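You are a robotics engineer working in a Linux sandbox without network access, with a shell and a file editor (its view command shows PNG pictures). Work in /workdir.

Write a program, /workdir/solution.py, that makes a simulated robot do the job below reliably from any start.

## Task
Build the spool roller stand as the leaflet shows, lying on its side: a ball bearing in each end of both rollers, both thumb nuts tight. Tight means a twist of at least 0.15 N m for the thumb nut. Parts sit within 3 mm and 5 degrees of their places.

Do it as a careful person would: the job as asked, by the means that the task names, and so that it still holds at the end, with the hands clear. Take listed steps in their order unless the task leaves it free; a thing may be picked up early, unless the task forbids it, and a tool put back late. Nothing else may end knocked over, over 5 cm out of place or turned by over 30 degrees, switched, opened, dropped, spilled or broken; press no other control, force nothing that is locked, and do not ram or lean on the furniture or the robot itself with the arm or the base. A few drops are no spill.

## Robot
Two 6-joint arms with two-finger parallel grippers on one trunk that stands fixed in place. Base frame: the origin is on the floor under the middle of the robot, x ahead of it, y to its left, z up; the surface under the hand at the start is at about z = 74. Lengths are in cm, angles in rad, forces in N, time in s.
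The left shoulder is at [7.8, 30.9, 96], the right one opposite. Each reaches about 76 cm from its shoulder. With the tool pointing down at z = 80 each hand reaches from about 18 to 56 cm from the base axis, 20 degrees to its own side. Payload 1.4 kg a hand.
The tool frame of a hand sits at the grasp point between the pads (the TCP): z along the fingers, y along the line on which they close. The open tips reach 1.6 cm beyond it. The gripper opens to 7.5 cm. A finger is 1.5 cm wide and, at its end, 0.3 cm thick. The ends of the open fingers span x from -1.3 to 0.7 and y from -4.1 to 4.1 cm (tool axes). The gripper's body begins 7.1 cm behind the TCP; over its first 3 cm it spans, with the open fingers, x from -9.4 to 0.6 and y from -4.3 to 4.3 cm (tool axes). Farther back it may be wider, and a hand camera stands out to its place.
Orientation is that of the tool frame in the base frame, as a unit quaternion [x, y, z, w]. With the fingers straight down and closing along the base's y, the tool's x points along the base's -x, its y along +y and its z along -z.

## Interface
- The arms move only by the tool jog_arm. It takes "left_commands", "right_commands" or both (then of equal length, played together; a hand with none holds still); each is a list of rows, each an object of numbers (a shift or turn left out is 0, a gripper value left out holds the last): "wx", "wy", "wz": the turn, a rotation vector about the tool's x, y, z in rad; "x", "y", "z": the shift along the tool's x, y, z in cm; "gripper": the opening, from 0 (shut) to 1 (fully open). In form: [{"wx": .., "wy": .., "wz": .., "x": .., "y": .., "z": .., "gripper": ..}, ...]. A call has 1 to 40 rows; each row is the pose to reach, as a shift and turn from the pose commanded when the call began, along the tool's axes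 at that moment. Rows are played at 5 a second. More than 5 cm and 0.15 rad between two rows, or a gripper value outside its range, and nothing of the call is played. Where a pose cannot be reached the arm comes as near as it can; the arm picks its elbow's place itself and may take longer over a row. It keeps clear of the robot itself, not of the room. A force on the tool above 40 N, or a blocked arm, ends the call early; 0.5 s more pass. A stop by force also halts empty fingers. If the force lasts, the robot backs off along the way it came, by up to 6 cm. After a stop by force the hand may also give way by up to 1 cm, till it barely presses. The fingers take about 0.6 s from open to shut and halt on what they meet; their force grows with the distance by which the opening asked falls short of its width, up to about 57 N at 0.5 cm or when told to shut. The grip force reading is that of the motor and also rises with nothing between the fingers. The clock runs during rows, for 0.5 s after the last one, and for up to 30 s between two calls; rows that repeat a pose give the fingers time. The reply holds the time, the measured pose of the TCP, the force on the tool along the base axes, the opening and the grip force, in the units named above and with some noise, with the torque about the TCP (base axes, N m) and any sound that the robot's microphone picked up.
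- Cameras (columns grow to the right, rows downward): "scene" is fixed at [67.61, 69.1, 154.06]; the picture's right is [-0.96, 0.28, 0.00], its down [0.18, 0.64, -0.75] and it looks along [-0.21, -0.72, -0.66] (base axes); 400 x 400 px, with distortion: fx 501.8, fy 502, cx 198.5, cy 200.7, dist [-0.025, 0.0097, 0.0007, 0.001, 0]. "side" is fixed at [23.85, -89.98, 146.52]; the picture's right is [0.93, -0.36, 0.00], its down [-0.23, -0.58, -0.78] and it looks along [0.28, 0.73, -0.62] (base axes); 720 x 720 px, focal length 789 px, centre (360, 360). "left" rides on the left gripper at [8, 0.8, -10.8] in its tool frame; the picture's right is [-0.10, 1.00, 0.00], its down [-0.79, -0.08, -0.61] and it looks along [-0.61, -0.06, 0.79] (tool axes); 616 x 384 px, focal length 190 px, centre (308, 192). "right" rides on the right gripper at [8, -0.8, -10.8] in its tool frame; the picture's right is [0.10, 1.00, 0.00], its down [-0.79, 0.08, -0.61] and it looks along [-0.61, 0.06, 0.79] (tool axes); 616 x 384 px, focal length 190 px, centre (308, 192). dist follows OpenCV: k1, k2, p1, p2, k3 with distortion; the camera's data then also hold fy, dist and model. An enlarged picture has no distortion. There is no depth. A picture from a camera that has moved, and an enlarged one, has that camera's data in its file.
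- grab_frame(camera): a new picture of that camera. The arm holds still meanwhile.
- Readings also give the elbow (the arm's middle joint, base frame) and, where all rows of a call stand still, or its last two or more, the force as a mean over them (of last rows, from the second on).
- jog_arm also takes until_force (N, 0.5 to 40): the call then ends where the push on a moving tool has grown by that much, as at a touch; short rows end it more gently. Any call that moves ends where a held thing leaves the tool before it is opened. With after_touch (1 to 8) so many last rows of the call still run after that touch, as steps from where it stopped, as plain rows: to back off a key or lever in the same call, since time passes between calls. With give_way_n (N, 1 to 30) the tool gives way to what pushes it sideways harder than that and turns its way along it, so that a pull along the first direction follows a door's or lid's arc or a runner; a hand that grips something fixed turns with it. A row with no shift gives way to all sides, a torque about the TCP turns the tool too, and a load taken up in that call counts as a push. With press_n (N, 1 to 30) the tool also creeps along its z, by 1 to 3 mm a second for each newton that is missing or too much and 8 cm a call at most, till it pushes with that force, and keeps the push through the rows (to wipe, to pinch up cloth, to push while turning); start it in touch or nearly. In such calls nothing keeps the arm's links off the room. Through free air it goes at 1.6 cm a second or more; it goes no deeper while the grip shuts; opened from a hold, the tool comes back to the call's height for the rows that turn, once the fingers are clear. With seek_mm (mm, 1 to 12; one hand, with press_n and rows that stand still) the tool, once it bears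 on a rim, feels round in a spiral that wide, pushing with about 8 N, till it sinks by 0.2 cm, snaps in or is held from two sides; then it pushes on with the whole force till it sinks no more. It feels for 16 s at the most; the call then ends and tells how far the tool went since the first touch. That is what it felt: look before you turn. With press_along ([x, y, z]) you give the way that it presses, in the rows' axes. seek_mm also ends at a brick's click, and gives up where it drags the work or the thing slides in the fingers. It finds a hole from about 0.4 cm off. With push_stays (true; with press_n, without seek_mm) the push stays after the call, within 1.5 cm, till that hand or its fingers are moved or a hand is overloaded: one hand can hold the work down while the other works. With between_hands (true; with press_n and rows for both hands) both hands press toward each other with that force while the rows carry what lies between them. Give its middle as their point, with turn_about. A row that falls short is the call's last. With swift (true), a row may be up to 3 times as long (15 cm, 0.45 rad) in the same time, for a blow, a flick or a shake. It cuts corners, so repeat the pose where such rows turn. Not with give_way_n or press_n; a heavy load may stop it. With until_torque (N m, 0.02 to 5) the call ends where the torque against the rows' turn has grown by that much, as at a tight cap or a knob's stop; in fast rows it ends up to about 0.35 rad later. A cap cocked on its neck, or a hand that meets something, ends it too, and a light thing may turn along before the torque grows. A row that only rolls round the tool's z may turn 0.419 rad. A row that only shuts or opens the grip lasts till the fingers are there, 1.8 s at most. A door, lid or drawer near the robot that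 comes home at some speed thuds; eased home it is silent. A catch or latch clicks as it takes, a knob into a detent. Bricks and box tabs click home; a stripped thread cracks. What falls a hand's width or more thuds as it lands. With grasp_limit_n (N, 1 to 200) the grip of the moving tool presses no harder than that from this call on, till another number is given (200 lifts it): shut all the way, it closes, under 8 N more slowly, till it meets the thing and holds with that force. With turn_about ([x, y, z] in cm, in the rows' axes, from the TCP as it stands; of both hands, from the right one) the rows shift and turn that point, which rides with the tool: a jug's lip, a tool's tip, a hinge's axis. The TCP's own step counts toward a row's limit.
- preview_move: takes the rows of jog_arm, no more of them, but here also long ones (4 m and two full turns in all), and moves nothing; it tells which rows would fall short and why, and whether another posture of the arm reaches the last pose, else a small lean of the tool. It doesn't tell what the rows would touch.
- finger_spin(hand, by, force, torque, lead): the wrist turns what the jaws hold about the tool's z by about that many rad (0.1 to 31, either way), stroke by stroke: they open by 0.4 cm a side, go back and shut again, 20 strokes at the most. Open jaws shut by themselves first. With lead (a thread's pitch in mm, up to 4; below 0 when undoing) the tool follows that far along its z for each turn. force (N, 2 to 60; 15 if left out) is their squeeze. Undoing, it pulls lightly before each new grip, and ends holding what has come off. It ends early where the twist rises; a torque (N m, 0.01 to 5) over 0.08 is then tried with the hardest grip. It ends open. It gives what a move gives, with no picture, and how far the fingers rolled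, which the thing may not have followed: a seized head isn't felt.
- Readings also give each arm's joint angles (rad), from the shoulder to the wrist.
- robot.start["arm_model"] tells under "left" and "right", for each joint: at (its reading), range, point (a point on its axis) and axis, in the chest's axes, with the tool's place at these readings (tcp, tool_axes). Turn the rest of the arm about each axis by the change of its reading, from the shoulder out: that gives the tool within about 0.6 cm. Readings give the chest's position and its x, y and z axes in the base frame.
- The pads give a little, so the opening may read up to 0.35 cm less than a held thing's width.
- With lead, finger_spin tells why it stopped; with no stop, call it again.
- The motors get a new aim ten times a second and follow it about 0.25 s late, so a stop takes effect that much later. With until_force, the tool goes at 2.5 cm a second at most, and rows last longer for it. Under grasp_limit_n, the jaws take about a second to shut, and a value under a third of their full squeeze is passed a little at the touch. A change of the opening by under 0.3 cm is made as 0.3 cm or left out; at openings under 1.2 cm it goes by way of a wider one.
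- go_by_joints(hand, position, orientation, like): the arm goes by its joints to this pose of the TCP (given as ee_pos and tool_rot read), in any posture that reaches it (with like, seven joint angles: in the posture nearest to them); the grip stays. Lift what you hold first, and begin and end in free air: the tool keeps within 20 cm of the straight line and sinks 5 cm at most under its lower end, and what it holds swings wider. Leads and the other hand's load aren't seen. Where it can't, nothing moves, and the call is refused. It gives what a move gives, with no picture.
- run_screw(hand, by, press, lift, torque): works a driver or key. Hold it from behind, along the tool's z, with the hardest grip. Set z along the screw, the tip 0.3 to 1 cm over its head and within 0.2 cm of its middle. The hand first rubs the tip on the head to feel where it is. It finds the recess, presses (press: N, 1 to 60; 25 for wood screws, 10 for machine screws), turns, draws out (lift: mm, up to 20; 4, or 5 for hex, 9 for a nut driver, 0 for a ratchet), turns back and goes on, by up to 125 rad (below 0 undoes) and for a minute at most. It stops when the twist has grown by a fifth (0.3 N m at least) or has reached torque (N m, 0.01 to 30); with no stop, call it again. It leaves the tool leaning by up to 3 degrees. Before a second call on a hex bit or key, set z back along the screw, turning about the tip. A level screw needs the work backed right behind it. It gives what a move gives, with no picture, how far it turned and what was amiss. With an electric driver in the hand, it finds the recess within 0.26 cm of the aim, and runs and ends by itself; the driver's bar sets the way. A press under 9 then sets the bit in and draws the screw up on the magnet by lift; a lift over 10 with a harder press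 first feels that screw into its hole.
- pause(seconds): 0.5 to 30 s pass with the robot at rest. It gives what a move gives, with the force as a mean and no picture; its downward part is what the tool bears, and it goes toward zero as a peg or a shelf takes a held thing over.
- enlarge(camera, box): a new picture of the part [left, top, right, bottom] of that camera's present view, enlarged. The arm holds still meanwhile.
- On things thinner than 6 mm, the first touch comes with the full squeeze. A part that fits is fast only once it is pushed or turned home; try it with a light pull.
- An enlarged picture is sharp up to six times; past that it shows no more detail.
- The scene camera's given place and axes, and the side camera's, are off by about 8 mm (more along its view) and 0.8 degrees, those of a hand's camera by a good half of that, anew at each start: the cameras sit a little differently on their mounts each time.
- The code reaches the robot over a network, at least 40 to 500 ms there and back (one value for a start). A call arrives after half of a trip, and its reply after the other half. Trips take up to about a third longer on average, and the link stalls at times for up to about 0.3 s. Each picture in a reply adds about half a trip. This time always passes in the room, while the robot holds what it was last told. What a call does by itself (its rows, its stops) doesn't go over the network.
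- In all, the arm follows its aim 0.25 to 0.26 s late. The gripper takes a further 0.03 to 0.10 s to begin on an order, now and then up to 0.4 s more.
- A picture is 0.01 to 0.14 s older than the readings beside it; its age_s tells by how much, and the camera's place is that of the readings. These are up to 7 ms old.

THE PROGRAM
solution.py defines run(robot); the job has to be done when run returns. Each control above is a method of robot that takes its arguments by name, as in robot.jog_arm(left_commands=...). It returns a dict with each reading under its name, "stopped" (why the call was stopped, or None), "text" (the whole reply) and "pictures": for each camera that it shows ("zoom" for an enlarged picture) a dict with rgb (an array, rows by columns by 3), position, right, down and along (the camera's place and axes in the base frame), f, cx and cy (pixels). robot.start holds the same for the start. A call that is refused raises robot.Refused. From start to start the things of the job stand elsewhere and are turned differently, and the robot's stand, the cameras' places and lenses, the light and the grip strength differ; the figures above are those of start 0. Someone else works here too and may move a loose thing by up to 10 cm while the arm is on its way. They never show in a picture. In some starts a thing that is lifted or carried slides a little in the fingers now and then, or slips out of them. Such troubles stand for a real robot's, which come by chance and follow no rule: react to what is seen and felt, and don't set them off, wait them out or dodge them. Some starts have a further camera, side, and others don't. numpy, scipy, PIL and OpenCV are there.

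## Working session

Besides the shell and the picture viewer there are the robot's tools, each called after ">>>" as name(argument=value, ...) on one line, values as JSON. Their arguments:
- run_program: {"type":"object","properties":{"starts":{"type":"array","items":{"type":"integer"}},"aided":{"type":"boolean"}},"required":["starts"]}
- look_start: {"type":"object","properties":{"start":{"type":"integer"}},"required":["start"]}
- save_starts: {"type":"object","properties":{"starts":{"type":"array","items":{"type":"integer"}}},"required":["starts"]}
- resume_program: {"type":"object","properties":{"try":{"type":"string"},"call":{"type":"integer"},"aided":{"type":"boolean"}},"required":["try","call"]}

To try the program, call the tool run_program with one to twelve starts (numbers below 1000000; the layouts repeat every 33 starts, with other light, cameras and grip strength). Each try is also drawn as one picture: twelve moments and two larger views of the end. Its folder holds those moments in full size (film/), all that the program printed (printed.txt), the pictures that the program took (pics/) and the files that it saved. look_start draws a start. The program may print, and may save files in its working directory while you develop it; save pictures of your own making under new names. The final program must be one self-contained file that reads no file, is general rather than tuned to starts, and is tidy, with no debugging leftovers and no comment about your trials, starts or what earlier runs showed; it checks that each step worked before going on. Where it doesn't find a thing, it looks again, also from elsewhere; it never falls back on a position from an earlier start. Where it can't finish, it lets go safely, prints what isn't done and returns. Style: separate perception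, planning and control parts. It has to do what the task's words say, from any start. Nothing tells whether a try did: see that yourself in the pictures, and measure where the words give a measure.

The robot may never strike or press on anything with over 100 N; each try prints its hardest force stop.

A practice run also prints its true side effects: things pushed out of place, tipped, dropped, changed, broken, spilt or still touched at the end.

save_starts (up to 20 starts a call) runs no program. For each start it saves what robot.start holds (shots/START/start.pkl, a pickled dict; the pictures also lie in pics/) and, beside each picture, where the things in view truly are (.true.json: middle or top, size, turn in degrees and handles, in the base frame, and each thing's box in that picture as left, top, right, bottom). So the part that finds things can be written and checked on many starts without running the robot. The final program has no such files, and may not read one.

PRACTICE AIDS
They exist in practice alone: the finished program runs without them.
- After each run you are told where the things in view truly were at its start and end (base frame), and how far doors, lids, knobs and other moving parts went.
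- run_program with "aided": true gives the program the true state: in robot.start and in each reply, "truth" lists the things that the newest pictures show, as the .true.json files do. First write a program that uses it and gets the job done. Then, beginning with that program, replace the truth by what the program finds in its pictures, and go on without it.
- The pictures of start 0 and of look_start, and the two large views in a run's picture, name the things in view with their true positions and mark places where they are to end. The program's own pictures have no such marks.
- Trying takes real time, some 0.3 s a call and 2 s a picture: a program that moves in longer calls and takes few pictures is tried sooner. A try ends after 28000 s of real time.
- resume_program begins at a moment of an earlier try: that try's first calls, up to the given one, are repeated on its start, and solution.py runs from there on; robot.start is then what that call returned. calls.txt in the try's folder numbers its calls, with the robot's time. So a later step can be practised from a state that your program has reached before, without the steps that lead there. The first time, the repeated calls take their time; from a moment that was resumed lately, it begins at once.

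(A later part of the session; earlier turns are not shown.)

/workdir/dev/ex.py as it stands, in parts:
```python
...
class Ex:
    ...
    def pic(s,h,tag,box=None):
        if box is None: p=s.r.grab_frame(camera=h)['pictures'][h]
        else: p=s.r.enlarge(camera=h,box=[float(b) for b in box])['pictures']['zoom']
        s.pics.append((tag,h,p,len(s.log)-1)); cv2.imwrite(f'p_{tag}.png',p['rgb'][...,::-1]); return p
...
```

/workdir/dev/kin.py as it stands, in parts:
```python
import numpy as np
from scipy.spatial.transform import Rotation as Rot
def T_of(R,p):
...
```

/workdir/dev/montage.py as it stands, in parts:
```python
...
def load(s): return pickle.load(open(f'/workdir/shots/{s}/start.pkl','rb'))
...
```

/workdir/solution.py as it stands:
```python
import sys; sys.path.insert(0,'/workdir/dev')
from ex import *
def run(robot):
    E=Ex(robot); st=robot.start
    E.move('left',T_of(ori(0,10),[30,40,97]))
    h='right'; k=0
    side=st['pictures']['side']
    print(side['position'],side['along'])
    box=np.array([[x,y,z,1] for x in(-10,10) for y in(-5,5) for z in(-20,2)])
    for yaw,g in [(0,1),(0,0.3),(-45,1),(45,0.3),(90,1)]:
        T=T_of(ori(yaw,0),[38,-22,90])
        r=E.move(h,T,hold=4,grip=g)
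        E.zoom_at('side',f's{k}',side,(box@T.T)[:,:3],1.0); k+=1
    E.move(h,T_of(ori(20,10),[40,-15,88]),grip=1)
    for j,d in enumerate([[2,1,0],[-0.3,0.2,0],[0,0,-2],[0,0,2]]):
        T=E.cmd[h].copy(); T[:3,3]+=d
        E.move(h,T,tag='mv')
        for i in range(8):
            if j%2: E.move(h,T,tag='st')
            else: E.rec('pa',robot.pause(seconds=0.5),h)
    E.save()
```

View /workdir/view/a.png

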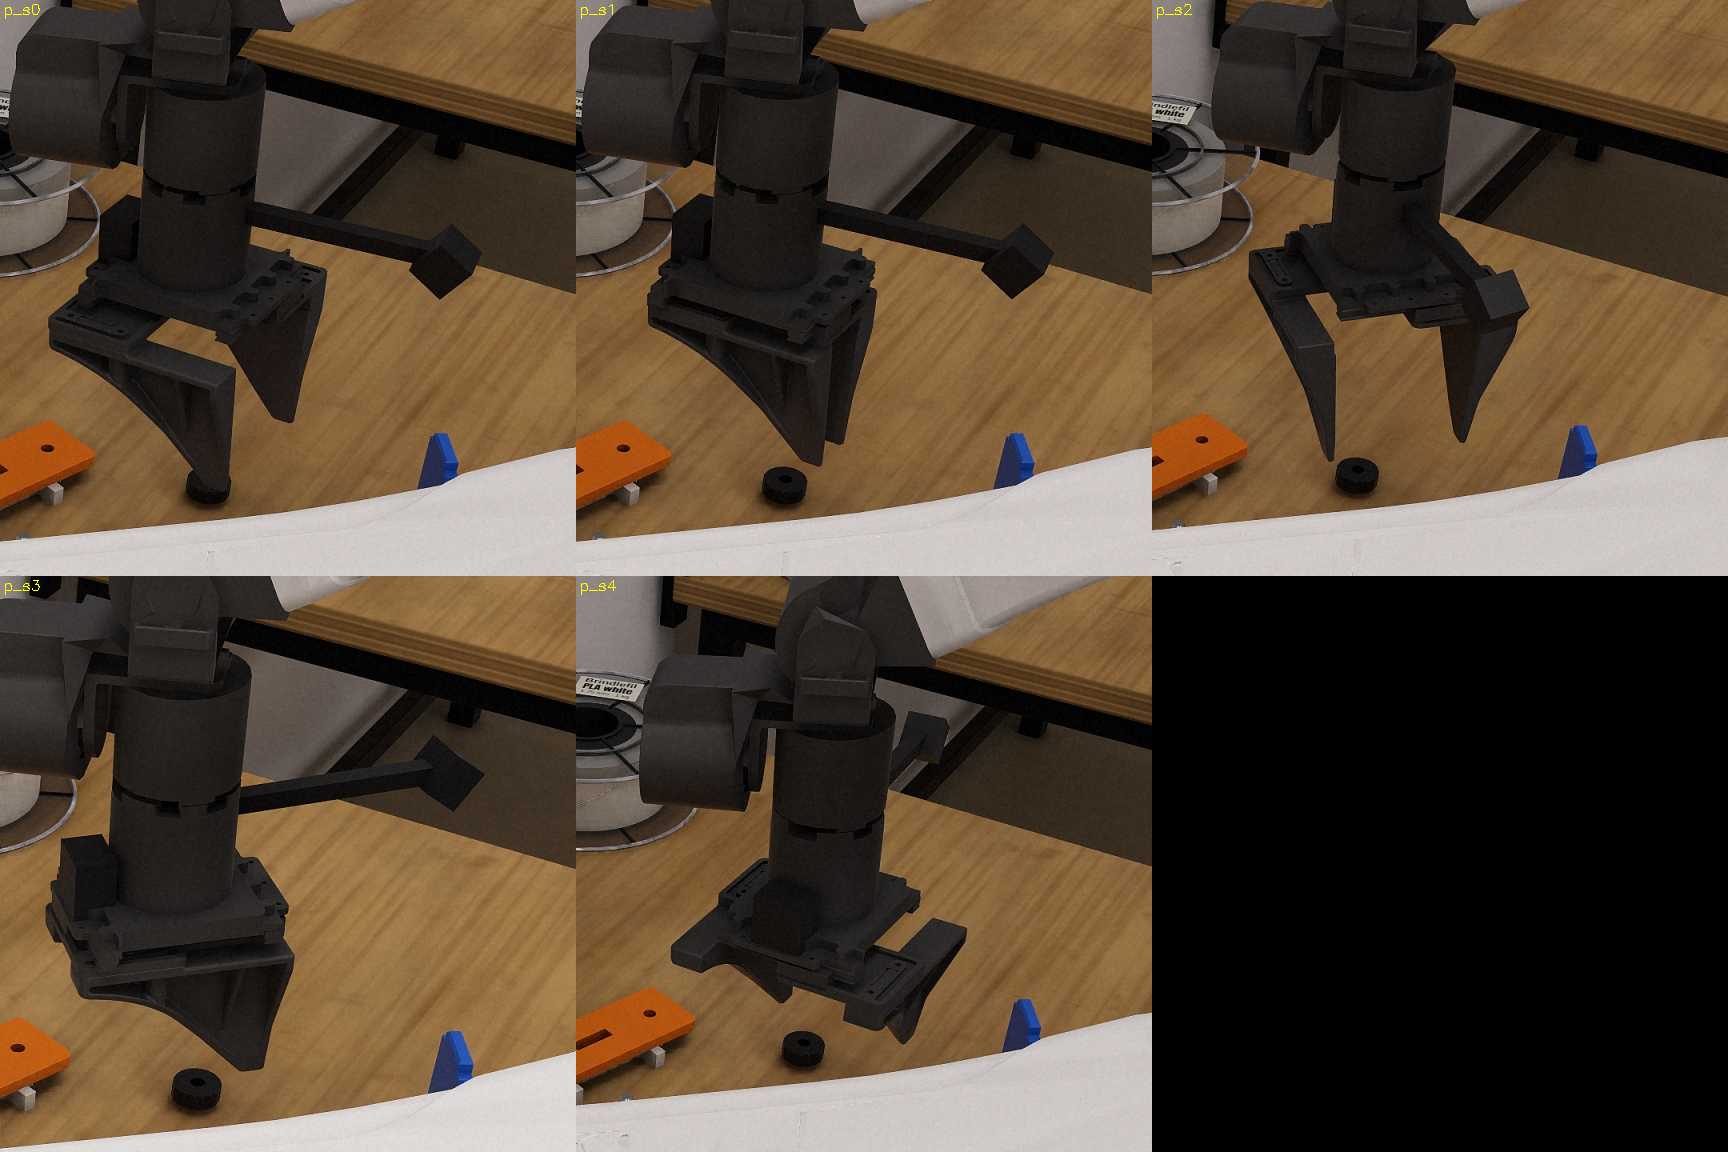

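```bash
mkdir -p /workdir/src; cd /workdir; cat > src/a_base.py <<'EOF'
"""Builds the spool roller stand with two soft arms that are guided by their hand cameras.

The file has five parts: geometry, perception, planning, control and the job itself.
Lengths are in cm, angles in rad, and poses are 4 x 4 matrices.
"""
import itertools
from dataclasses import dataclass, field

import cv2
import numpy as np
from scipy.spatial.transform import Rotation

# ======================================================================================
# Geometry
# ======================================================================================

UP = np.array([0.0, 0.0, 1.0])
HANDS = ("left", "right")
DEG = np.pi / 180


def unit(v):
    v = np.asarray(v, float)
    return v / np.maximum(np.linalg.norm(v, axis=-1, keepdims=True), 1e-12)


def norm(v):
    return float(np.linalg.norm(v))


def wrap(angle, period=2 * np.pi):
    return (angle + period / 2) % period - period / 2


def rot(vector):
    return cv2.Rodrigues(np.asarray(vector, float))[0]


def rot_z(angle):
    return rot([0.0, 0.0, angle])


def rot_vector(matrix):
    return Rotation.from_matrix(matrix).as_rotvec()


def turn_between(a, b):
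    """The smallest rotation that takes direction a to direction b."""
    a, b = unit(a), unit(b)
    axis = np.cross(a, b)
    return rot(unit(axis) * np.arctan2(norm(axis), a @ b))


def angle_between(a, b):
    return float(np.arccos(np.clip(unit(a) @ unit(b), -1, 1)))


def pose(position=(0, 0, 0), rotation=None):
    result = np.eye(4)
    result[:3, 3] = position
    if rotation is not None:
        result[:3, :3] = rotation
    return result


def inv(p):
    return pose(-p[:3, :3].T @ p[:3, 3], p[:3, :3].T)


def apply(p, points):
    return np.asarray(points, float) @ p[:3, :3].T + p[:3, 3]


def shifted(p, shift):
    return pose(p[:3, 3] + shift, p[:3, :3])


def difference(a, b):
    """Shift and turn from pose a to pose b, in the axes of a."""
    step = inv(a) @ b
    return np.r_[step[:3, 3], rot_vector(step[:3, :3])]


def stepped(p, step):
    return p @ pose(step[:3], rot(step[3:]))


def blend(a, b, share):
    return stepped(a, difference(a, b) * share)


def heading(p):
    return float(np.arctan2(p[1, 0], p[0, 0]))


def lean(p):
    return angle_between(p[:3, 2], UP)


def upright(p):
    """The same pose with its z axis turned to the vertical."""
    return pose(p[:3, 3], turn_between(p[:3, 2], UP) @ p[:3, :3])
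EOF
cat > src/c_vision.py <<'EOF'


# ======================================================================================
# Perception: pictures, and fitting a shape to the edges in them
# ======================================================================================

WOOD = np.array([1.0, 0.72, 0.39])
CHANNELS = {                      # weights on red, green and blue once the bench has the colour WOOD
    "orange": (1.0, -1.39, 0.0),
    "red": (1.0, -0.5, -0.5),
    "blue": (-0.5, 0.0, 1.0),
    "pale": (-0.39, 0.0, 1.0),
    "bright": (0.5, 0.4, 0.1),
}
CHANNEL_INDEX = {name: i for i, name in enumerate(CHANNELS)}


class Picture:
    """A picture with its camera's pose and its colours scaled to those of the bench."""

    def __init__(self, data, gains):
        self.rgb = data["rgb"].astype(np.float32) * gains.astype(np.float32)
        axes = np.column_stack([data["right"], data["down"], data["along"]])
        self.pose = pose(data["position"], Rotation.from_matrix(axes).as_matrix())
        self.f = float(data["f"])
        self.centre = np.array([data["cx"], data["cy"]], float) - 0.5
        self.size = np.array(self.rgb.shape[1::-1])
        self.channels = self.rgb @ np.array(list(CHANNELS.values()), np.float32).T
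        self.blockers = []

    def project(self, points):
        local = apply(inv(self.pose), points)
        return self.centre + self.f * local[..., :2] / np.maximum(local[..., 2:], 0.1)

    def ray(self, pixels):
        flat = (np.asarray(pixels, float) - self.centre) / self.f
        return unit(np.concatenate([flat, np.ones_like(flat[..., :1])], -1)) @ self.pose[:3, :3].T

    def on_level(self, pixels, height):
        """Where the rays through these pixels meet a level plane."""
        rays = self.ray(pixels)
        reach = (height - self.pose[2, 3]) / np.minimum(rays[..., 2:], -1e-3)
        return self.pose[:3, 3] + rays * reach

    def holds(self, pixels, margin=2):
        return np.all((pixels >= margin) & (pixels <= self.size - 1 - margin), axis=-1)

    def sample(self, pixels, image=None):
        image = self.rgb if image is None else image
        grid = np.asarray(pixels, np.float32).reshape(len(pixels), -1, 2)
        values = cv2.remap(image, grid[..., 0], grid[..., 1], cv2.INTER_LINEAR, borderMode=cv2.BORDER_REPLICATE)
        return values.reshape(np.shape(pixels)[:-1] + image.shape[2:])

    def sees(self, points, blockers=()):
        """Which of these points lie in the picture and behind none of the solids."""
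        eye = self.pose[:3, 3]
        seen = self.holds(self.project(points)) & ((points - eye) @ self.pose[:3, 2] > 1)
        for solid, where in itertools.chain(self.blockers, blockers):
            back = inv(where)
            seen &= ~solid.blocks(apply(back, eye), apply(back, points))
        return seen


@dataclass
class Fit:
    pose: np.ndarray
    support: float = 0.0          # share of the edge points in view that lie on an edge
    count: int = 0                # number of those points
    spread: np.ndarray = None     # covariance of the shift and turn, in the shape's axes

    def good(self, support=0.6, count=20):
        return self.support >= support and self.count >= count


def edge_offsets(picture, pixels, normals, channels, reach):
    """Along each normal, the offset of the likeliest rising edge within reach, and whether there is one."""
    stride = max(0.5, reach / 12)
    steps = np.arange(-reach - 2, reach + 2.01, stride)
    sideways = np.array([-1.5, 0.0, 1.5])[:, None] * np.stack([-normals[:, 1], normals[:, 0]], -1)[:, None]
    grid = pixels[:, None, None] + steps[:, None, None] * normals[:, None, None] + sideways[:, None]
    profiles = np.zeros(grid.shape[:2], np.float32)
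    for channel in np.unique(channels):
        rows = channels == channel
        profiles[rows] = picture.sample(grid[rows], picture.channels[..., channel]).mean(-1)
    blur = max(0.8 / stride, 0.8)
    taps = np.arange(-int(3 * blur + 0.5), int(3 * blur + 0.5) + 1)
    kernel = taps * np.exp(-0.5 * (taps / blur) ** 2)
    rise = cv2.filter2D(profiles, -1, (kernel / kernel[taps > 0].sum())[None].astype(np.float32),
                        borderType=cv2.BORDER_REPLICATE)
    middle = rise[:, 1:-1]
    peaks = (middle > rise[:, :-2]) & (middle >= rise[:, 2:]) & (middle > 0.02)
    merit = np.where(peaks, np.sqrt(np.clip(middle, 0, 0.25)) * np.exp(-0.5 * (steps[1:-1] / reach) ** 2), 0)
    best = merit.argmax(1) + 1
    rows = np.arange(len(best))
    before, at, after = rise[rows, best - 1], rise[rows, best], rise[rows, best + 1]
    offsets = steps[best] + stride * 0.5 * (before - after) / np.minimum(before - 2 * at + after, -1e-9)
    return offsets, merit.max(1) > 0


def measure_edges(shape, where, picture, reach_cm, blockers):
    """For the shape's edge points in view: offsets to the picture's edges, and how a step changes them."""
    to_camera = inv(picture.pose) @ where
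    edges = shape.edges(inv(to_camera)[:3, 3])
    seen = picture.sees(apply(where, edges.points), [(s, where) for s in shape.solids] + list(blockers))
    if seen.sum() < 3:
        return None
    edges = edges.subset(seen)
    local = apply(to_camera, edges.points)
    pixels = picture.centre + picture.f * local[:, :2] / local[:, 2:]
    slope = np.zeros((len(local), 2, 3))
    slope[:, 0, 0] = slope[:, 1, 1] = 1
    slope[:, :, 2] = -local[:, :2] / local[:, 2:]
    slope = (picture.f / local[:, 2])[:, None, None] * slope @ to_camera[:3, :3]
    along = unit(np.einsum("nij,nj->ni", slope, edges.tangents))
    normals = np.stack([-along[:, 1], along[:, 0]], -1)
    normals *= np.sign(np.einsum("ni,nij,nj->n", normals, slope, edges.rising) + 1e-12)[:, None]
    reach = max(2.0, reach_cm * picture.f / np.median(local[:, 2]))
    offsets, found = edge_offsets(picture, pixels, normals, edges.channels, reach)
    push = np.einsum("ni,nij->nj", normals, slope)
    return offsets, found, np.hstack([push, np.cross(edges.points, push)]), edges.weights, reach, pixels, normals


def fit_shape(shape, pictures, guess, doubt, reach=0.6, blockers=(), start=None):
    """Moves a shape from a guessed pose onto the edges in the pictures.

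    doubt holds the standard deviations of the guess: three shifts and three turns in the shape's axes.
    reach is how far from its edges the search starts.
    """
    stiffness = np.diag(1 / np.square(np.asarray(doubt, float)))
    where = guess if start is None else start
    result = Fit(where, spread=np.linalg.inv(stiffness))
    reaches = [r for r in reach * 0.6 ** np.arange(10) if r > 0.1] + [0.08, 0.05]
    for reach_cm in [reach] + reaches:
        found = [measure_edges(shape, where, p, reach_cm, blockers) for p in pictures]
        found = [m for m in found if m is not None]
        if not found:
            return result
        offsets, valid, slopes, weights = (np.concatenate([m[k] for m in found]) for k in range(4))
        limit = np.concatenate([np.full(len(m[0]), m[4]) for m in found])
        drift = difference(guess, where)
        step = np.zeros(6)
        for share in (1.5, 1.0, 0.7, 0.5):
            width = np.maximum(limit * share, 1.2)
            misses = offsets - slopes @ step
            trust = weights * valid * np.clip(1 - (misses / width) ** 2, 0, 1) ** 2 / np.maximum(0.5 * width, 0.9) ** 2
            information = slopes.T @ (slopes * trust[:, None]) + stiffness
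            step = np.linalg.solve(information, slopes.T @ (trust * offsets) - stiffness @ drift)
        where = stepped(where, step)
        close = valid & (np.abs(offsets - slopes @ step) < np.maximum(0.4 * limit, 1.0))
        result = Fit(where, float(weights[close].sum() / weights.sum()), int(close.sum()), np.linalg.inv(information))
    return result
EOF
cat > src/b_shapes.py <<'EOF'


# ======================================================================================
# Geometry: the shapes of the parts, each with its origin in the middle of its underside
# ======================================================================================

@dataclass
class Edges:
    """Points on edges, with the way the edge runs and the way a colour channel rises across it."""
    points: np.ndarray
    tangents: np.ndarray
    rising: np.ndarray
    channels: np.ndarray
    weights: np.ndarray

    @staticmethod
    def of(points, tangents, rising, channel, weight=1.0):
        count = len(points)
        return Edges(points, np.broadcast_to(tangents, (count, 3)), np.broadcast_to(rising, (count, 3)),
                     np.full(count, CHANNEL_INDEX[channel]), np.full(count, float(weight)))

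    @staticmethod
    def join(pieces):
        return Edges(*(np.concatenate([getattr(p, name) for p in pieces]) for name in Edges.__annotations__))

    def subset(self, keep):
        return Edges(*(getattr(self, name)[keep] for name in Edges.__annotations__))

    def moved(self, where):
        turn = where[:3, :3].T
        return Edges(apply(where, self.points), self.tangents @ turn, self.rising @ turn, self.channels, self.weights)


class Block:
    """A convex solid, given by the planes of its faces."""

    def __init__(self, normals, offsets):
        self.normals, self.offsets = np.asarray(normals, float), np.asarray(offsets, float)

    @staticmethod
    def box(low, high):
        return Block(np.vstack([np.eye(3), -np.eye(3)]), np.r_[high, -np.asarray(low, float)])

    @staticmethod
    def column(radius, bottom, top, centre=(0, 0), sides=16):
        normals = radial(np.arange(sides) * 2 * np.pi / sides)
        offsets = normals[:, :2] @ centre + radius * np.cos(np.pi / sides)
        return Block(np.vstack([normals, UP, -UP]), np.r_[offsets, top, -bottom])

    @staticmethod
    def hull(corners):
        planes = np.unique(ConvexHull(corners).equations.round(6), axis=0)
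        return Block(planes[:, :3], -planes[:, 3])

    def grown(self, margin):
        return Block(self.normals, self.offsets + margin)

    def distance(self, points):
        """A lower bound of each point's distance, below zero inside."""
        return (points @ self.normals.T - self.offsets).max(-1)

    def blocks(self, eye, points):
        """Whether the solid lies between the eye and each point."""
        room = self.offsets - 0.015 - self.normals @ eye
        rate = (points - eye) @ self.normals.T
        share = room / np.where(np.abs(rate) < 1e-9, 1e-9, rate)
        enter = np.where(rate < 0, share, 0).max(-1)
        leave = np.where(rate >= 0, share, 1).min(-1)
        return enter < leave


def radial(angles):
    return np.stack([np.cos(angles), np.sin(angles), np.zeros_like(angles)], -1)


def circle(radius, height, centre=(0, 0), count=48):
    """A level circle as its points and their outward directions."""
    outward = radial((np.arange(count) + 0.5) * 2 * np.pi / count)
    return outward * radius + [centre[0], centre[1], height], outward


def rectangle(half_x, half_y, height, corner=0.1, spacing=0.25):
    """The straight sides of a level rectangle as their points and outward directions."""
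    points, outward = [], []
    for axis, sign in itertools.product((0, 1), (-1, 1)):
        half = (half_x, half_y)
        reach = half[1 - axis] - corner
        side = np.full((max(3, int(2 * reach / spacing)), 3), float(height))
        side[:, axis], side[:, 1 - axis] = sign * half[axis], np.linspace(-reach, reach, len(side))
        points.append(side)
        outward.append(np.tile(sign * np.eye(3)[axis], (len(side), 1)))
    return np.vstack(points), np.vstack(outward)


def facing(eye, points, normals):
    return np.einsum("ni,ni->n", unit(eye - points), np.broadcast_to(normals, points.shape))


def marking(eye, outline, channel, inward=True, weight=1.0, face=UP):
    """An outline on a level face, across which the channel rises inward or outward."""
    points, outward = outline
    edges = Edges.of(points, np.cross(UP, outward), -outward if inward else outward, channel, weight)
    return edges.subset(facing(eye, points, face) > 0.1)


def rim(eye, outline, face, channel, sign=1, weight=1.0):
    """Those parts of the rim between a level face and a wall that stand out against what lies behind."""
    points, outward = outline
    level, wall = facing(eye, points, face), facing(eye, points, outward)
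    edges = Edges.of(points, np.cross(UP, outward), -sign * unit(outward + face), channel, weight)
    return edges.subset(level * wall < 0)


def flanks(eye, radius, bottom, top, channel, centre=(0, 0), sign=1, weight=1.0, spacing=0.2):
    """The two lines along which an upright cylinder ends for the eye."""
    away = eye[:2] - centre
    bearing, spread = np.arctan2(away[1], away[0]), np.arccos(min(1.0, radius / max(norm(away), 1e-6)))
    heights = np.linspace(bottom, top, max(3, int((top - bottom) / spacing)))
    outward = np.repeat(radial(np.array([bearing - spread, bearing + spread])), len(heights), axis=0)
    points = outward * radius + [centre[0], centre[1], 0] + np.tile(heights, 2)[:, None] * UP
    return Edges.of(points, UP, -sign * outward, channel, weight).subset(np.full(len(points), spread > 0.5))


def box_outline(eye, low, high, channel, skip=None, spacing=0.15):
    """The silhouette of a box, without the edges of the face whose normal is skip."""
    pieces = []
    for axis, signs in itertools.product(range(3), itertools.product((-1, 1), repeat=2)):
        others = [k for k in range(3) if k != axis]
        normals = [sign * np.eye(3)[k] for k, sign in zip(others, signs)]
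        if skip is not None and any(n @ skip > 0.5 for n in normals):
            continue
        points = np.zeros((max(2, int((high[axis] - low[axis]) / spacing)), 3))
        points[:, axis] = np.linspace(low[axis] + 0.12, high[axis] - 0.12, len(points))
        for k, sign in zip(others, signs):
            points[:, k] = high[k] if sign > 0 else low[k]
        edges = Edges.of(points, np.eye(3)[axis], -normals[0] - normals[1], channel)
        pieces.append(edges.subset(facing(eye, points, normals[0]) * facing(eye, points, normals[1]) < 0))
    return Edges.join(pieces)


class SidePlate:
    name = "side plate"
    length, width, height = 15.0, 5.0, 0.8
    slot = (3.1, 0.9)
    axles = ((-5.0, 0.0), (5.0, 0.0))
    hole_radius = 0.45
    solids = [Block.box((-7.5, -2.5, 0), (7.5, 2.5, 0.8))]

    def slab_edges(self, eye):
        top, bottom = (rectangle(self.length / 2, self.width / 2, z, 0.6) for z in (self.height, 0))
        slot = rectangle(self.slot[0] / 2, self.slot[1] / 2, self.height, 0.12, 0.15)
        return [rim(eye, top, UP, "orange"), rim(eye, bottom, -UP, "orange", weight=0.6),
                marking(eye, slot, "bright", inward=False)]

    def edges(self, eye):
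        holes = [marking(eye, circle(self.hole_radius, self.height, c, 16), "bright", False) for c in self.axles]
        return Edges.join(self.slab_edges(eye) + holes)


class AxlePlate(SidePlate):
    name = "axle plate"
    tip, thread, radius = 10.1, 8.6, 0.4
    solids = SidePlate.solids + [Block.column(0.38, 0.8, 9.9, c) for c in SidePlate.axles]

    def tip_edges(self, eye):
        pieces = []
        for centre in self.axles:
            pieces.append(flanks(eye, self.radius, self.thread + 0.3, self.tip - 0.2, "pale", centre, spacing=0.12))
            pieces.append(rim(eye, circle(0.27, self.tip, centre, 24), UP, "pale"))
        return pieces

    def edges(self, eye):
        return Edges.join(self.slab_edges(eye) + self.tip_edges(eye))


class Bearing:
    name = "bearing"
    radius, height = 1.1, 0.7
    seal = (0.6, 0.95)
    solids = [Block.column(1.1, 0, 0.7)]

    def edges(self, eye):
        return Edges.join([marking(eye, circle(self.seal[1], self.height), "red"),
                           marking(eye, circle(self.seal[0], self.height, count=32), "red", inward=False)])


class Roller:
    name = "roller"
    radius, flange_radius, flange, height = 1.5, 1.9, 0.3, 7.4
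    mouth = 1.2
    solids = [Block.column(1.5, 0, 7.4), Block.column(1.9, 0, 0.3), Block.column(1.9, 7.1, 7.4)]

    def edges(self, eye):
        pieces = [flanks(eye, self.radius, self.flange + 0.2, self.height - self.flange - 0.2, "pale")]
        for bottom in (0, self.height - self.flange):
            for z, face in ((bottom, -UP), (bottom + self.flange, UP)):
                edges = rim(eye, circle(self.flange_radius, z, count=64), face, "pale")
                behind = edges.points + unit(edges.points - eye) * 30
                pieces.append(edges.subset(~self.solids[0].blocks(eye, behind)))
        return Edges.join(pieces)


class Brace:
    name = "cross brace"
    width, thickness, height = 4.2, 0.8, 9.1
    tab_width, tab = 3.0, 0.7
    solids = [Block.box((-2.1, -0.4, 0.7), (2.1, 0.4, 8.4)), Block.box((-1.5, -0.4, 0.1), (1.5, 0.4, 9.0))]

    def edges(self, eye):
        x, y, tab_x = self.width / 2, self.thickness / 2, self.tab_width / 2
        edges = Edges.join([box_outline(eye, (-x, -y, self.tab), (x, y, self.height - self.tab), "blue"),
                            box_outline(eye, (-tab_x, -y, self.height - self.tab), (tab_x, y, self.height - 0.08),
                                        "blue", skip=-UP)])
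        behind = edges.points + unit(edges.points - eye) * 30
        return edges.subset(~np.any([s.grown(-0.05).blocks(eye, behind) for s in self.solids], axis=0))


class Nut:
    name = "thumb nut"
    radius, height = 1.4, 1.2
    solids = [Block.column(1.4, 0, 1.2)]

    def edges(self, eye):
        return Edges.join([rim(eye, circle(self.radius, self.height, count=64), UP, "bright", -1),
                           rim(eye, circle(self.radius, 0, count=64), -UP, "bright", -1, 0.5),
                           flanks(eye, self.radius, 0.1, self.height - 0.1, "bright", sign=-1, weight=0.5)])


SIDE_PLATE, AXLE_PLATE, BEARING, ROLLER, BRACE, NUT = SidePlate(), AxlePlate(), Bearing(), Roller(), Brace(), Nut()
EOF
sed -i 's/^from scipy.spatial.transform import Rotation/from scipy.spatial import ConvexHull\nfrom scipy.spatial.transform import Rotation/' src/a_base.py
cat > dev/build.py <<'EOF'
import glob,sys
txt=''.join(open(f).read() for f in sorted(glob.glob('/workdir/src/*.py')))
open('/workdir/dev/sol.py','w').write(txt)
if len(sys.argv)>1: open('/workdir/solution.py','w').write(txt)
EOF
cat > dev/viz.py <<'EOF'
import numpy as np, cv2
import sol as S
def draw(im,pic,shape,where,scale=1,col=None,blockers=()):
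    m=S.measure_edges(shape,where,pic,0.05,blockers)
    if m is None: return im
    off,found,_,w,reach,px,n=m
    for o,f,p in zip(off,found,px):
        c=col or ((0,255,0) if f and abs(o)<max(1,.4*reach) else (255,0,255))
        cv2.circle(im,tuple(int(v) for v in np.round((p+.5)*scale-.5)),1,c,-1)
    return im
def base(pic,scale=1):
    im=np.clip(pic.rgb*170,0,255).astype(np.uint8)[...,::-1].copy()
    return cv2.resize(im,None,fx=scale,fy=scale,interpolation=cv2.INTER_CUBIC) if scale!=1 else im
def tile(ims,cols,path):
    h=max(i.shape[0] for i in ims); w=max(i.shape[1] for i in ims)
    M=np.zeros((((len(ims)+cols-1)//cols)*h,cols*w,3),np.uint8)
    for k,im in enumerate(ims):
        r,c=divmod(k,cols); M[r*h:r*h+im.shape[0],c*w:c*w+im.shape[1]]=im
    cv2.imwrite(path,M)
def gains_of(rgb):
    f=rgb.reshape(-1,3).astype(float)+1
    a=np.log(f[:,0]/f[:,1]); b=np.log(f[:,1]/f[:,2])
    m=(b>0.4)&(b<0.95)&(a>0.05)&(a<0.55)&(f[:,0]>60)
    return S.WOOD/np.median(f[m],0)
EOF
python3 dev/build.py; cat > dev/t1.py <<'EOF'
import sys,pickle; sys.path.insert(0,'/workdir/dev')
import numpy as np, cv2, sol as S, viz, time
np.set_printoptions(precision=2,suppress=True,linewidth=200)
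D=pickle.load(open('/workdir/runs/005_start4/log.pkl','rb'))
G={h:viz.gains_of(D['start']['pictures'][h]['rgb']) for h in S.HANDS}; print(G['right']*100,G['left']*100)
true=S.pose([46.9,-9,74],S.rot_z(-89*S.DEG))
ims=[]
for tag,h,p,i in D['pics']:
    if not tag.startswith('ax'): continue
    P=S.Picture(p,G[h])
    t0=time.time()
    # centre on the orange blob
    m=(P.channels[...,0]>0.2).astype(np.uint8); n,lab,st,cen=cv2.connectedComponentsWithStats(m)
    u=P.project(true[:3,3]); k=1+np.argmin([np.linalg.norm(c-u)+1e4*(s[4]<3000) for c,s in zip(cen[1:],st[1:])])
    g=true.copy(); g[:2,3]=P.on_level(cen[k],74.8)[:2]
    F=S.fit_shape(S.AXLE_PLATE,[P],g,[2,2,2,.1,.1,.1],reach=1.0)
    E=true@S.inv(F.pose)   # read -> true
    tcp=np.array(D['log'][i][3][h+'_ee_pos']); q=np.array(D['log'][i][3][h+'_joint angles'])
    print(tag,'%.2f %d'%(F.support,F.count),'tcp err',S.apply(E,tcp)-tcp,'rot',S.rot_vector(E[:3,:3])/S.DEG,'sd',np.sqrt(np.diag(F.spread))*[10,10,10,57,57,57],q,'%.2f'%(time.time()-t0))
    ims.append(viz.draw(viz.base(P),P,S.AXLE_PLATE,F.pose))
viz.tile(ims[:9],3,'/workdir/view/a.png')
EOF
python3 dev/t1.py
```

```text
[0.6  0.57 0.5 ] [0.55 0.52 0.46]
ax0 0.73 177 tcp err [ 0.01 -0.41  0.43] rot [-2.17  4.39 -2.89] sd [0.11 0.22 0.33 0.15 0.13 0.12] [0.54 0.54 0.   1.51 0.94 1.65 0.52] 0.03
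ax1 0.82 196 tcp err [ 0.32 -0.84  0.09] rot [-0.12  3.99 -1.81] sd [0.07 0.1  0.23 0.1  0.07 0.09] [0.46 0.86 0.   0.99 1.28 1.58 0.47] 0.03
ax2 0.82 199 tcp err [-0.33 -0.44 -0.22] rot [-1.03  2.92 -1.93] sd [0.16 0.15 0.32 0.13 0.08 0.1 ] [ 0.42  0.62  0.    1.41  0.87  1.55 -0.09] 0.02
ax3 0.80 195 tcp err [ 0.31 -1.62  0.19] rot [ 1.89  4.85 -0.78] sd [0.11 0.13 0.27 0.1  0.08 0.1 ] [0.54 0.74 0.   1.18 1.12 1.72 1.04] 0.02
ax4 0.83 199 tcp err [ 0.05 -0.74 -0.12] rot [-1.62  2.63 -2.6 ] sd [0.12 0.14 0.37 0.12 0.08 0.11] [ 0.58  0.78  0.    1.15  1.21  1.58 -0.46] 0.03
ax5 0.40 101 tcp err [0.33 1.14 0.04] rot [-0.75  4.4  -2.13] sd [0.75 0.23 0.83 1.05 0.9  0.25] [ 0.58  0.57  0.    1.49  1.09  1.58 -0.97] 0.03
ax6 0.81 199 tcp err [ 0.08 -0.88 -0.16] rot [ 0.5   2.63 -1.39] sd [0.14 0.16 0.26 0.13 0.12 0.12] [ 0.49  0.65  0.    1.36  1.13  1.58 -0.04] 0.03
ax7 0.44 111 tcp err [-0.3   1.84  0.32] rot [-3.8   2.81 -4.11] sd [0.5  1.21 1.57 0.67 0.34 0.29] [0.48 0.5  0.   1.6  1.05 1.57 0.47] 0.03
ax8 0.86 207 tcp err [ 0.36 -0.69 -0.27] rot [-0.8   5.63 -1.79] sd [0.13 0.14 0.24 0.1  0.09 0.11] [0.49 0.51 0.   1.6  0.61 1.62 0.14] 0.03
ax9 0.85 206 tcp err [ 0.24 -0.78 -0.32] rot [-0.05  4.23 -1.38] sd [0.1  0.13 0.35 0.12 0.1  0.09] [0.48 0.65 0.   1.06 1.16 1.61 0.14] 0.02
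ax10 0.73 178 tcp err [-0.01 -0.44  0.33] rot [-2.26  4.5  -2.98] sd [0.12 0.21 0.31 0.14 0.13 0.13] [0.53 0.55 0.   1.52 0.94 1.65 0.52] 0.02
```

View /workdir/view/a.png

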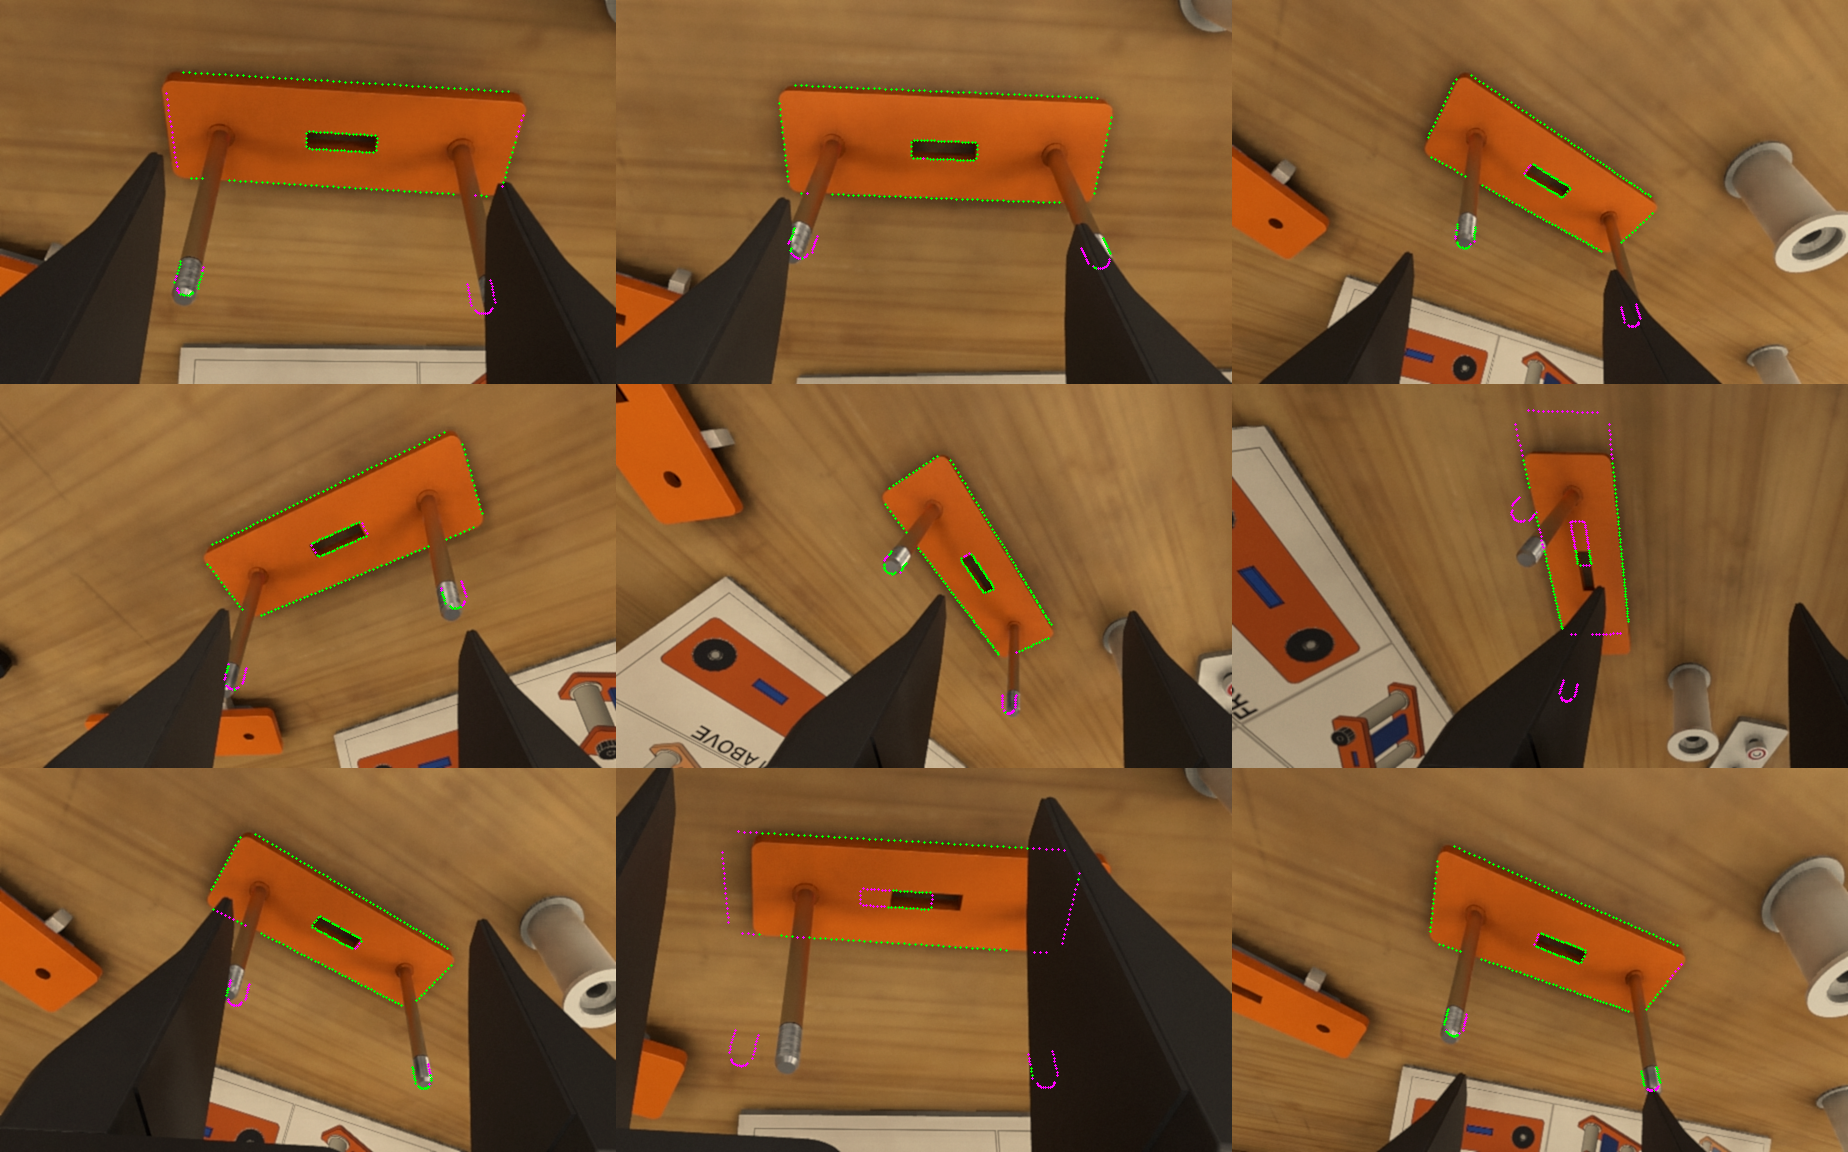

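```bash
cd /workdir; cat > dev/t2.py <<'EOF'
import sys,pickle; sys.path.insert(0,'/workdir/dev')
import numpy as np, cv2, sol as S, viz, time
from kin import pose as rpose
np.set_printoptions(precision=2,suppress=True,linewidth=200)
D=pickle.load(open('/workdir/runs/005_start4/log.pkl','rb'))
G={h:viz.gains_of(D['start']['pictures'][h]['rgb']) for h in S.HANDS}
def hull(w,sgn):
    # (x,y,z), y outward from pad
    pts=[(0.55,0,1.6),(-0.75,0,1.6),(0.55,0.25,1.6),(-0.75,0.25,1.6),(0.7,0,0),(0.7,0.7,-1.2),(0.7,0,-6),(0.7,3.0,-6),(-9,0,-6),(-9,3,-6)]
    return np.array([(x,sgn*(w/2+y),z) for x,y,z in pts])
ims=[]
for tag,h,p,i in D['pics']:
    if tag not in('gz0.0','gz0.5','g0.5','w0'): continue
    P=S.Picture(p,G[h]); r=D['log'][i][3]; T=rpose(r,h); w=r[h+'_width']
    print(tag,w,(S.inv(T)@P.pose)[:3])
    sc=2; im=np.clip(viz.base(P,sc).astype(float)*2,0,255).astype(np.uint8)
    for sgn in(-1,1):
        for z in np.arange(-7,2,1.):
            pts=np.array([[0.6,sgn*(w/2+y),z] for y in (0,.5,1,2,3)])
            for u in (P.project(S.apply(T,pts))+.5)*sc: cv2.circle(im,tuple(int(v) for v in u),2,(0,255,0) if z else (0,0,255),-1)
    ims.append(im[:,216:1016])
viz.tile(ims,2,'/workdir/view/a.png')
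D=pickle.load(open('/workdir/runs/006_start4/log.pkl','rb')); ims=[]
for tag,h,p,i in D['pics']:
    if tag not in('s0','s1'): continue
    P=S.Picture(p,np.ones(3)/70); r=D['log'][i][3]; T=rpose(r,'right'); w=r['right_width']
    im=viz.base(P)
    for z in np.arange(-8,3,2.):
        pts=np.array([[x,w/2,z] for x in np.arange(-10,2,1.)])
        for u,q in zip(P.project(S.apply(T,pts)),pts): cv2.circle(im,tuple(int(v) for v in u),2,(0,255,0) if z and q[0] else (0,0,255),-1)
    ims.append(cv2.resize(im[250:650,:450],None,fx=2,fy=2))
viz.tile(ims,2,'/workdir/view/b.png')
EOF
python3 dev/t2.py
```

```text
w0 7.5 [[  0.1   -0.79  -0.61   7.93]
 [  1.     0.08   0.06  -0.88]
 [ -0.    -0.61   0.79 -10.69]]
g0.5 3.8 [[ -0.1   -0.79  -0.61   8.06]
 [  1.    -0.08  -0.06   0.7 ]
 [  0.    -0.61   0.79 -10.72]]
gz0.5 3.8 [[ -0.1   -0.79  -0.61   8.06]
 [  1.    -0.08  -0.06   0.7 ]
 [  0.    -0.61   0.79 -10.72]]
gz0.0 0.0 [[ -0.09  -0.79  -0.61   7.98]
 [  1.    -0.07  -0.06   0.64]
 [ -0.    -0.61   0.79 -10.73]]
```

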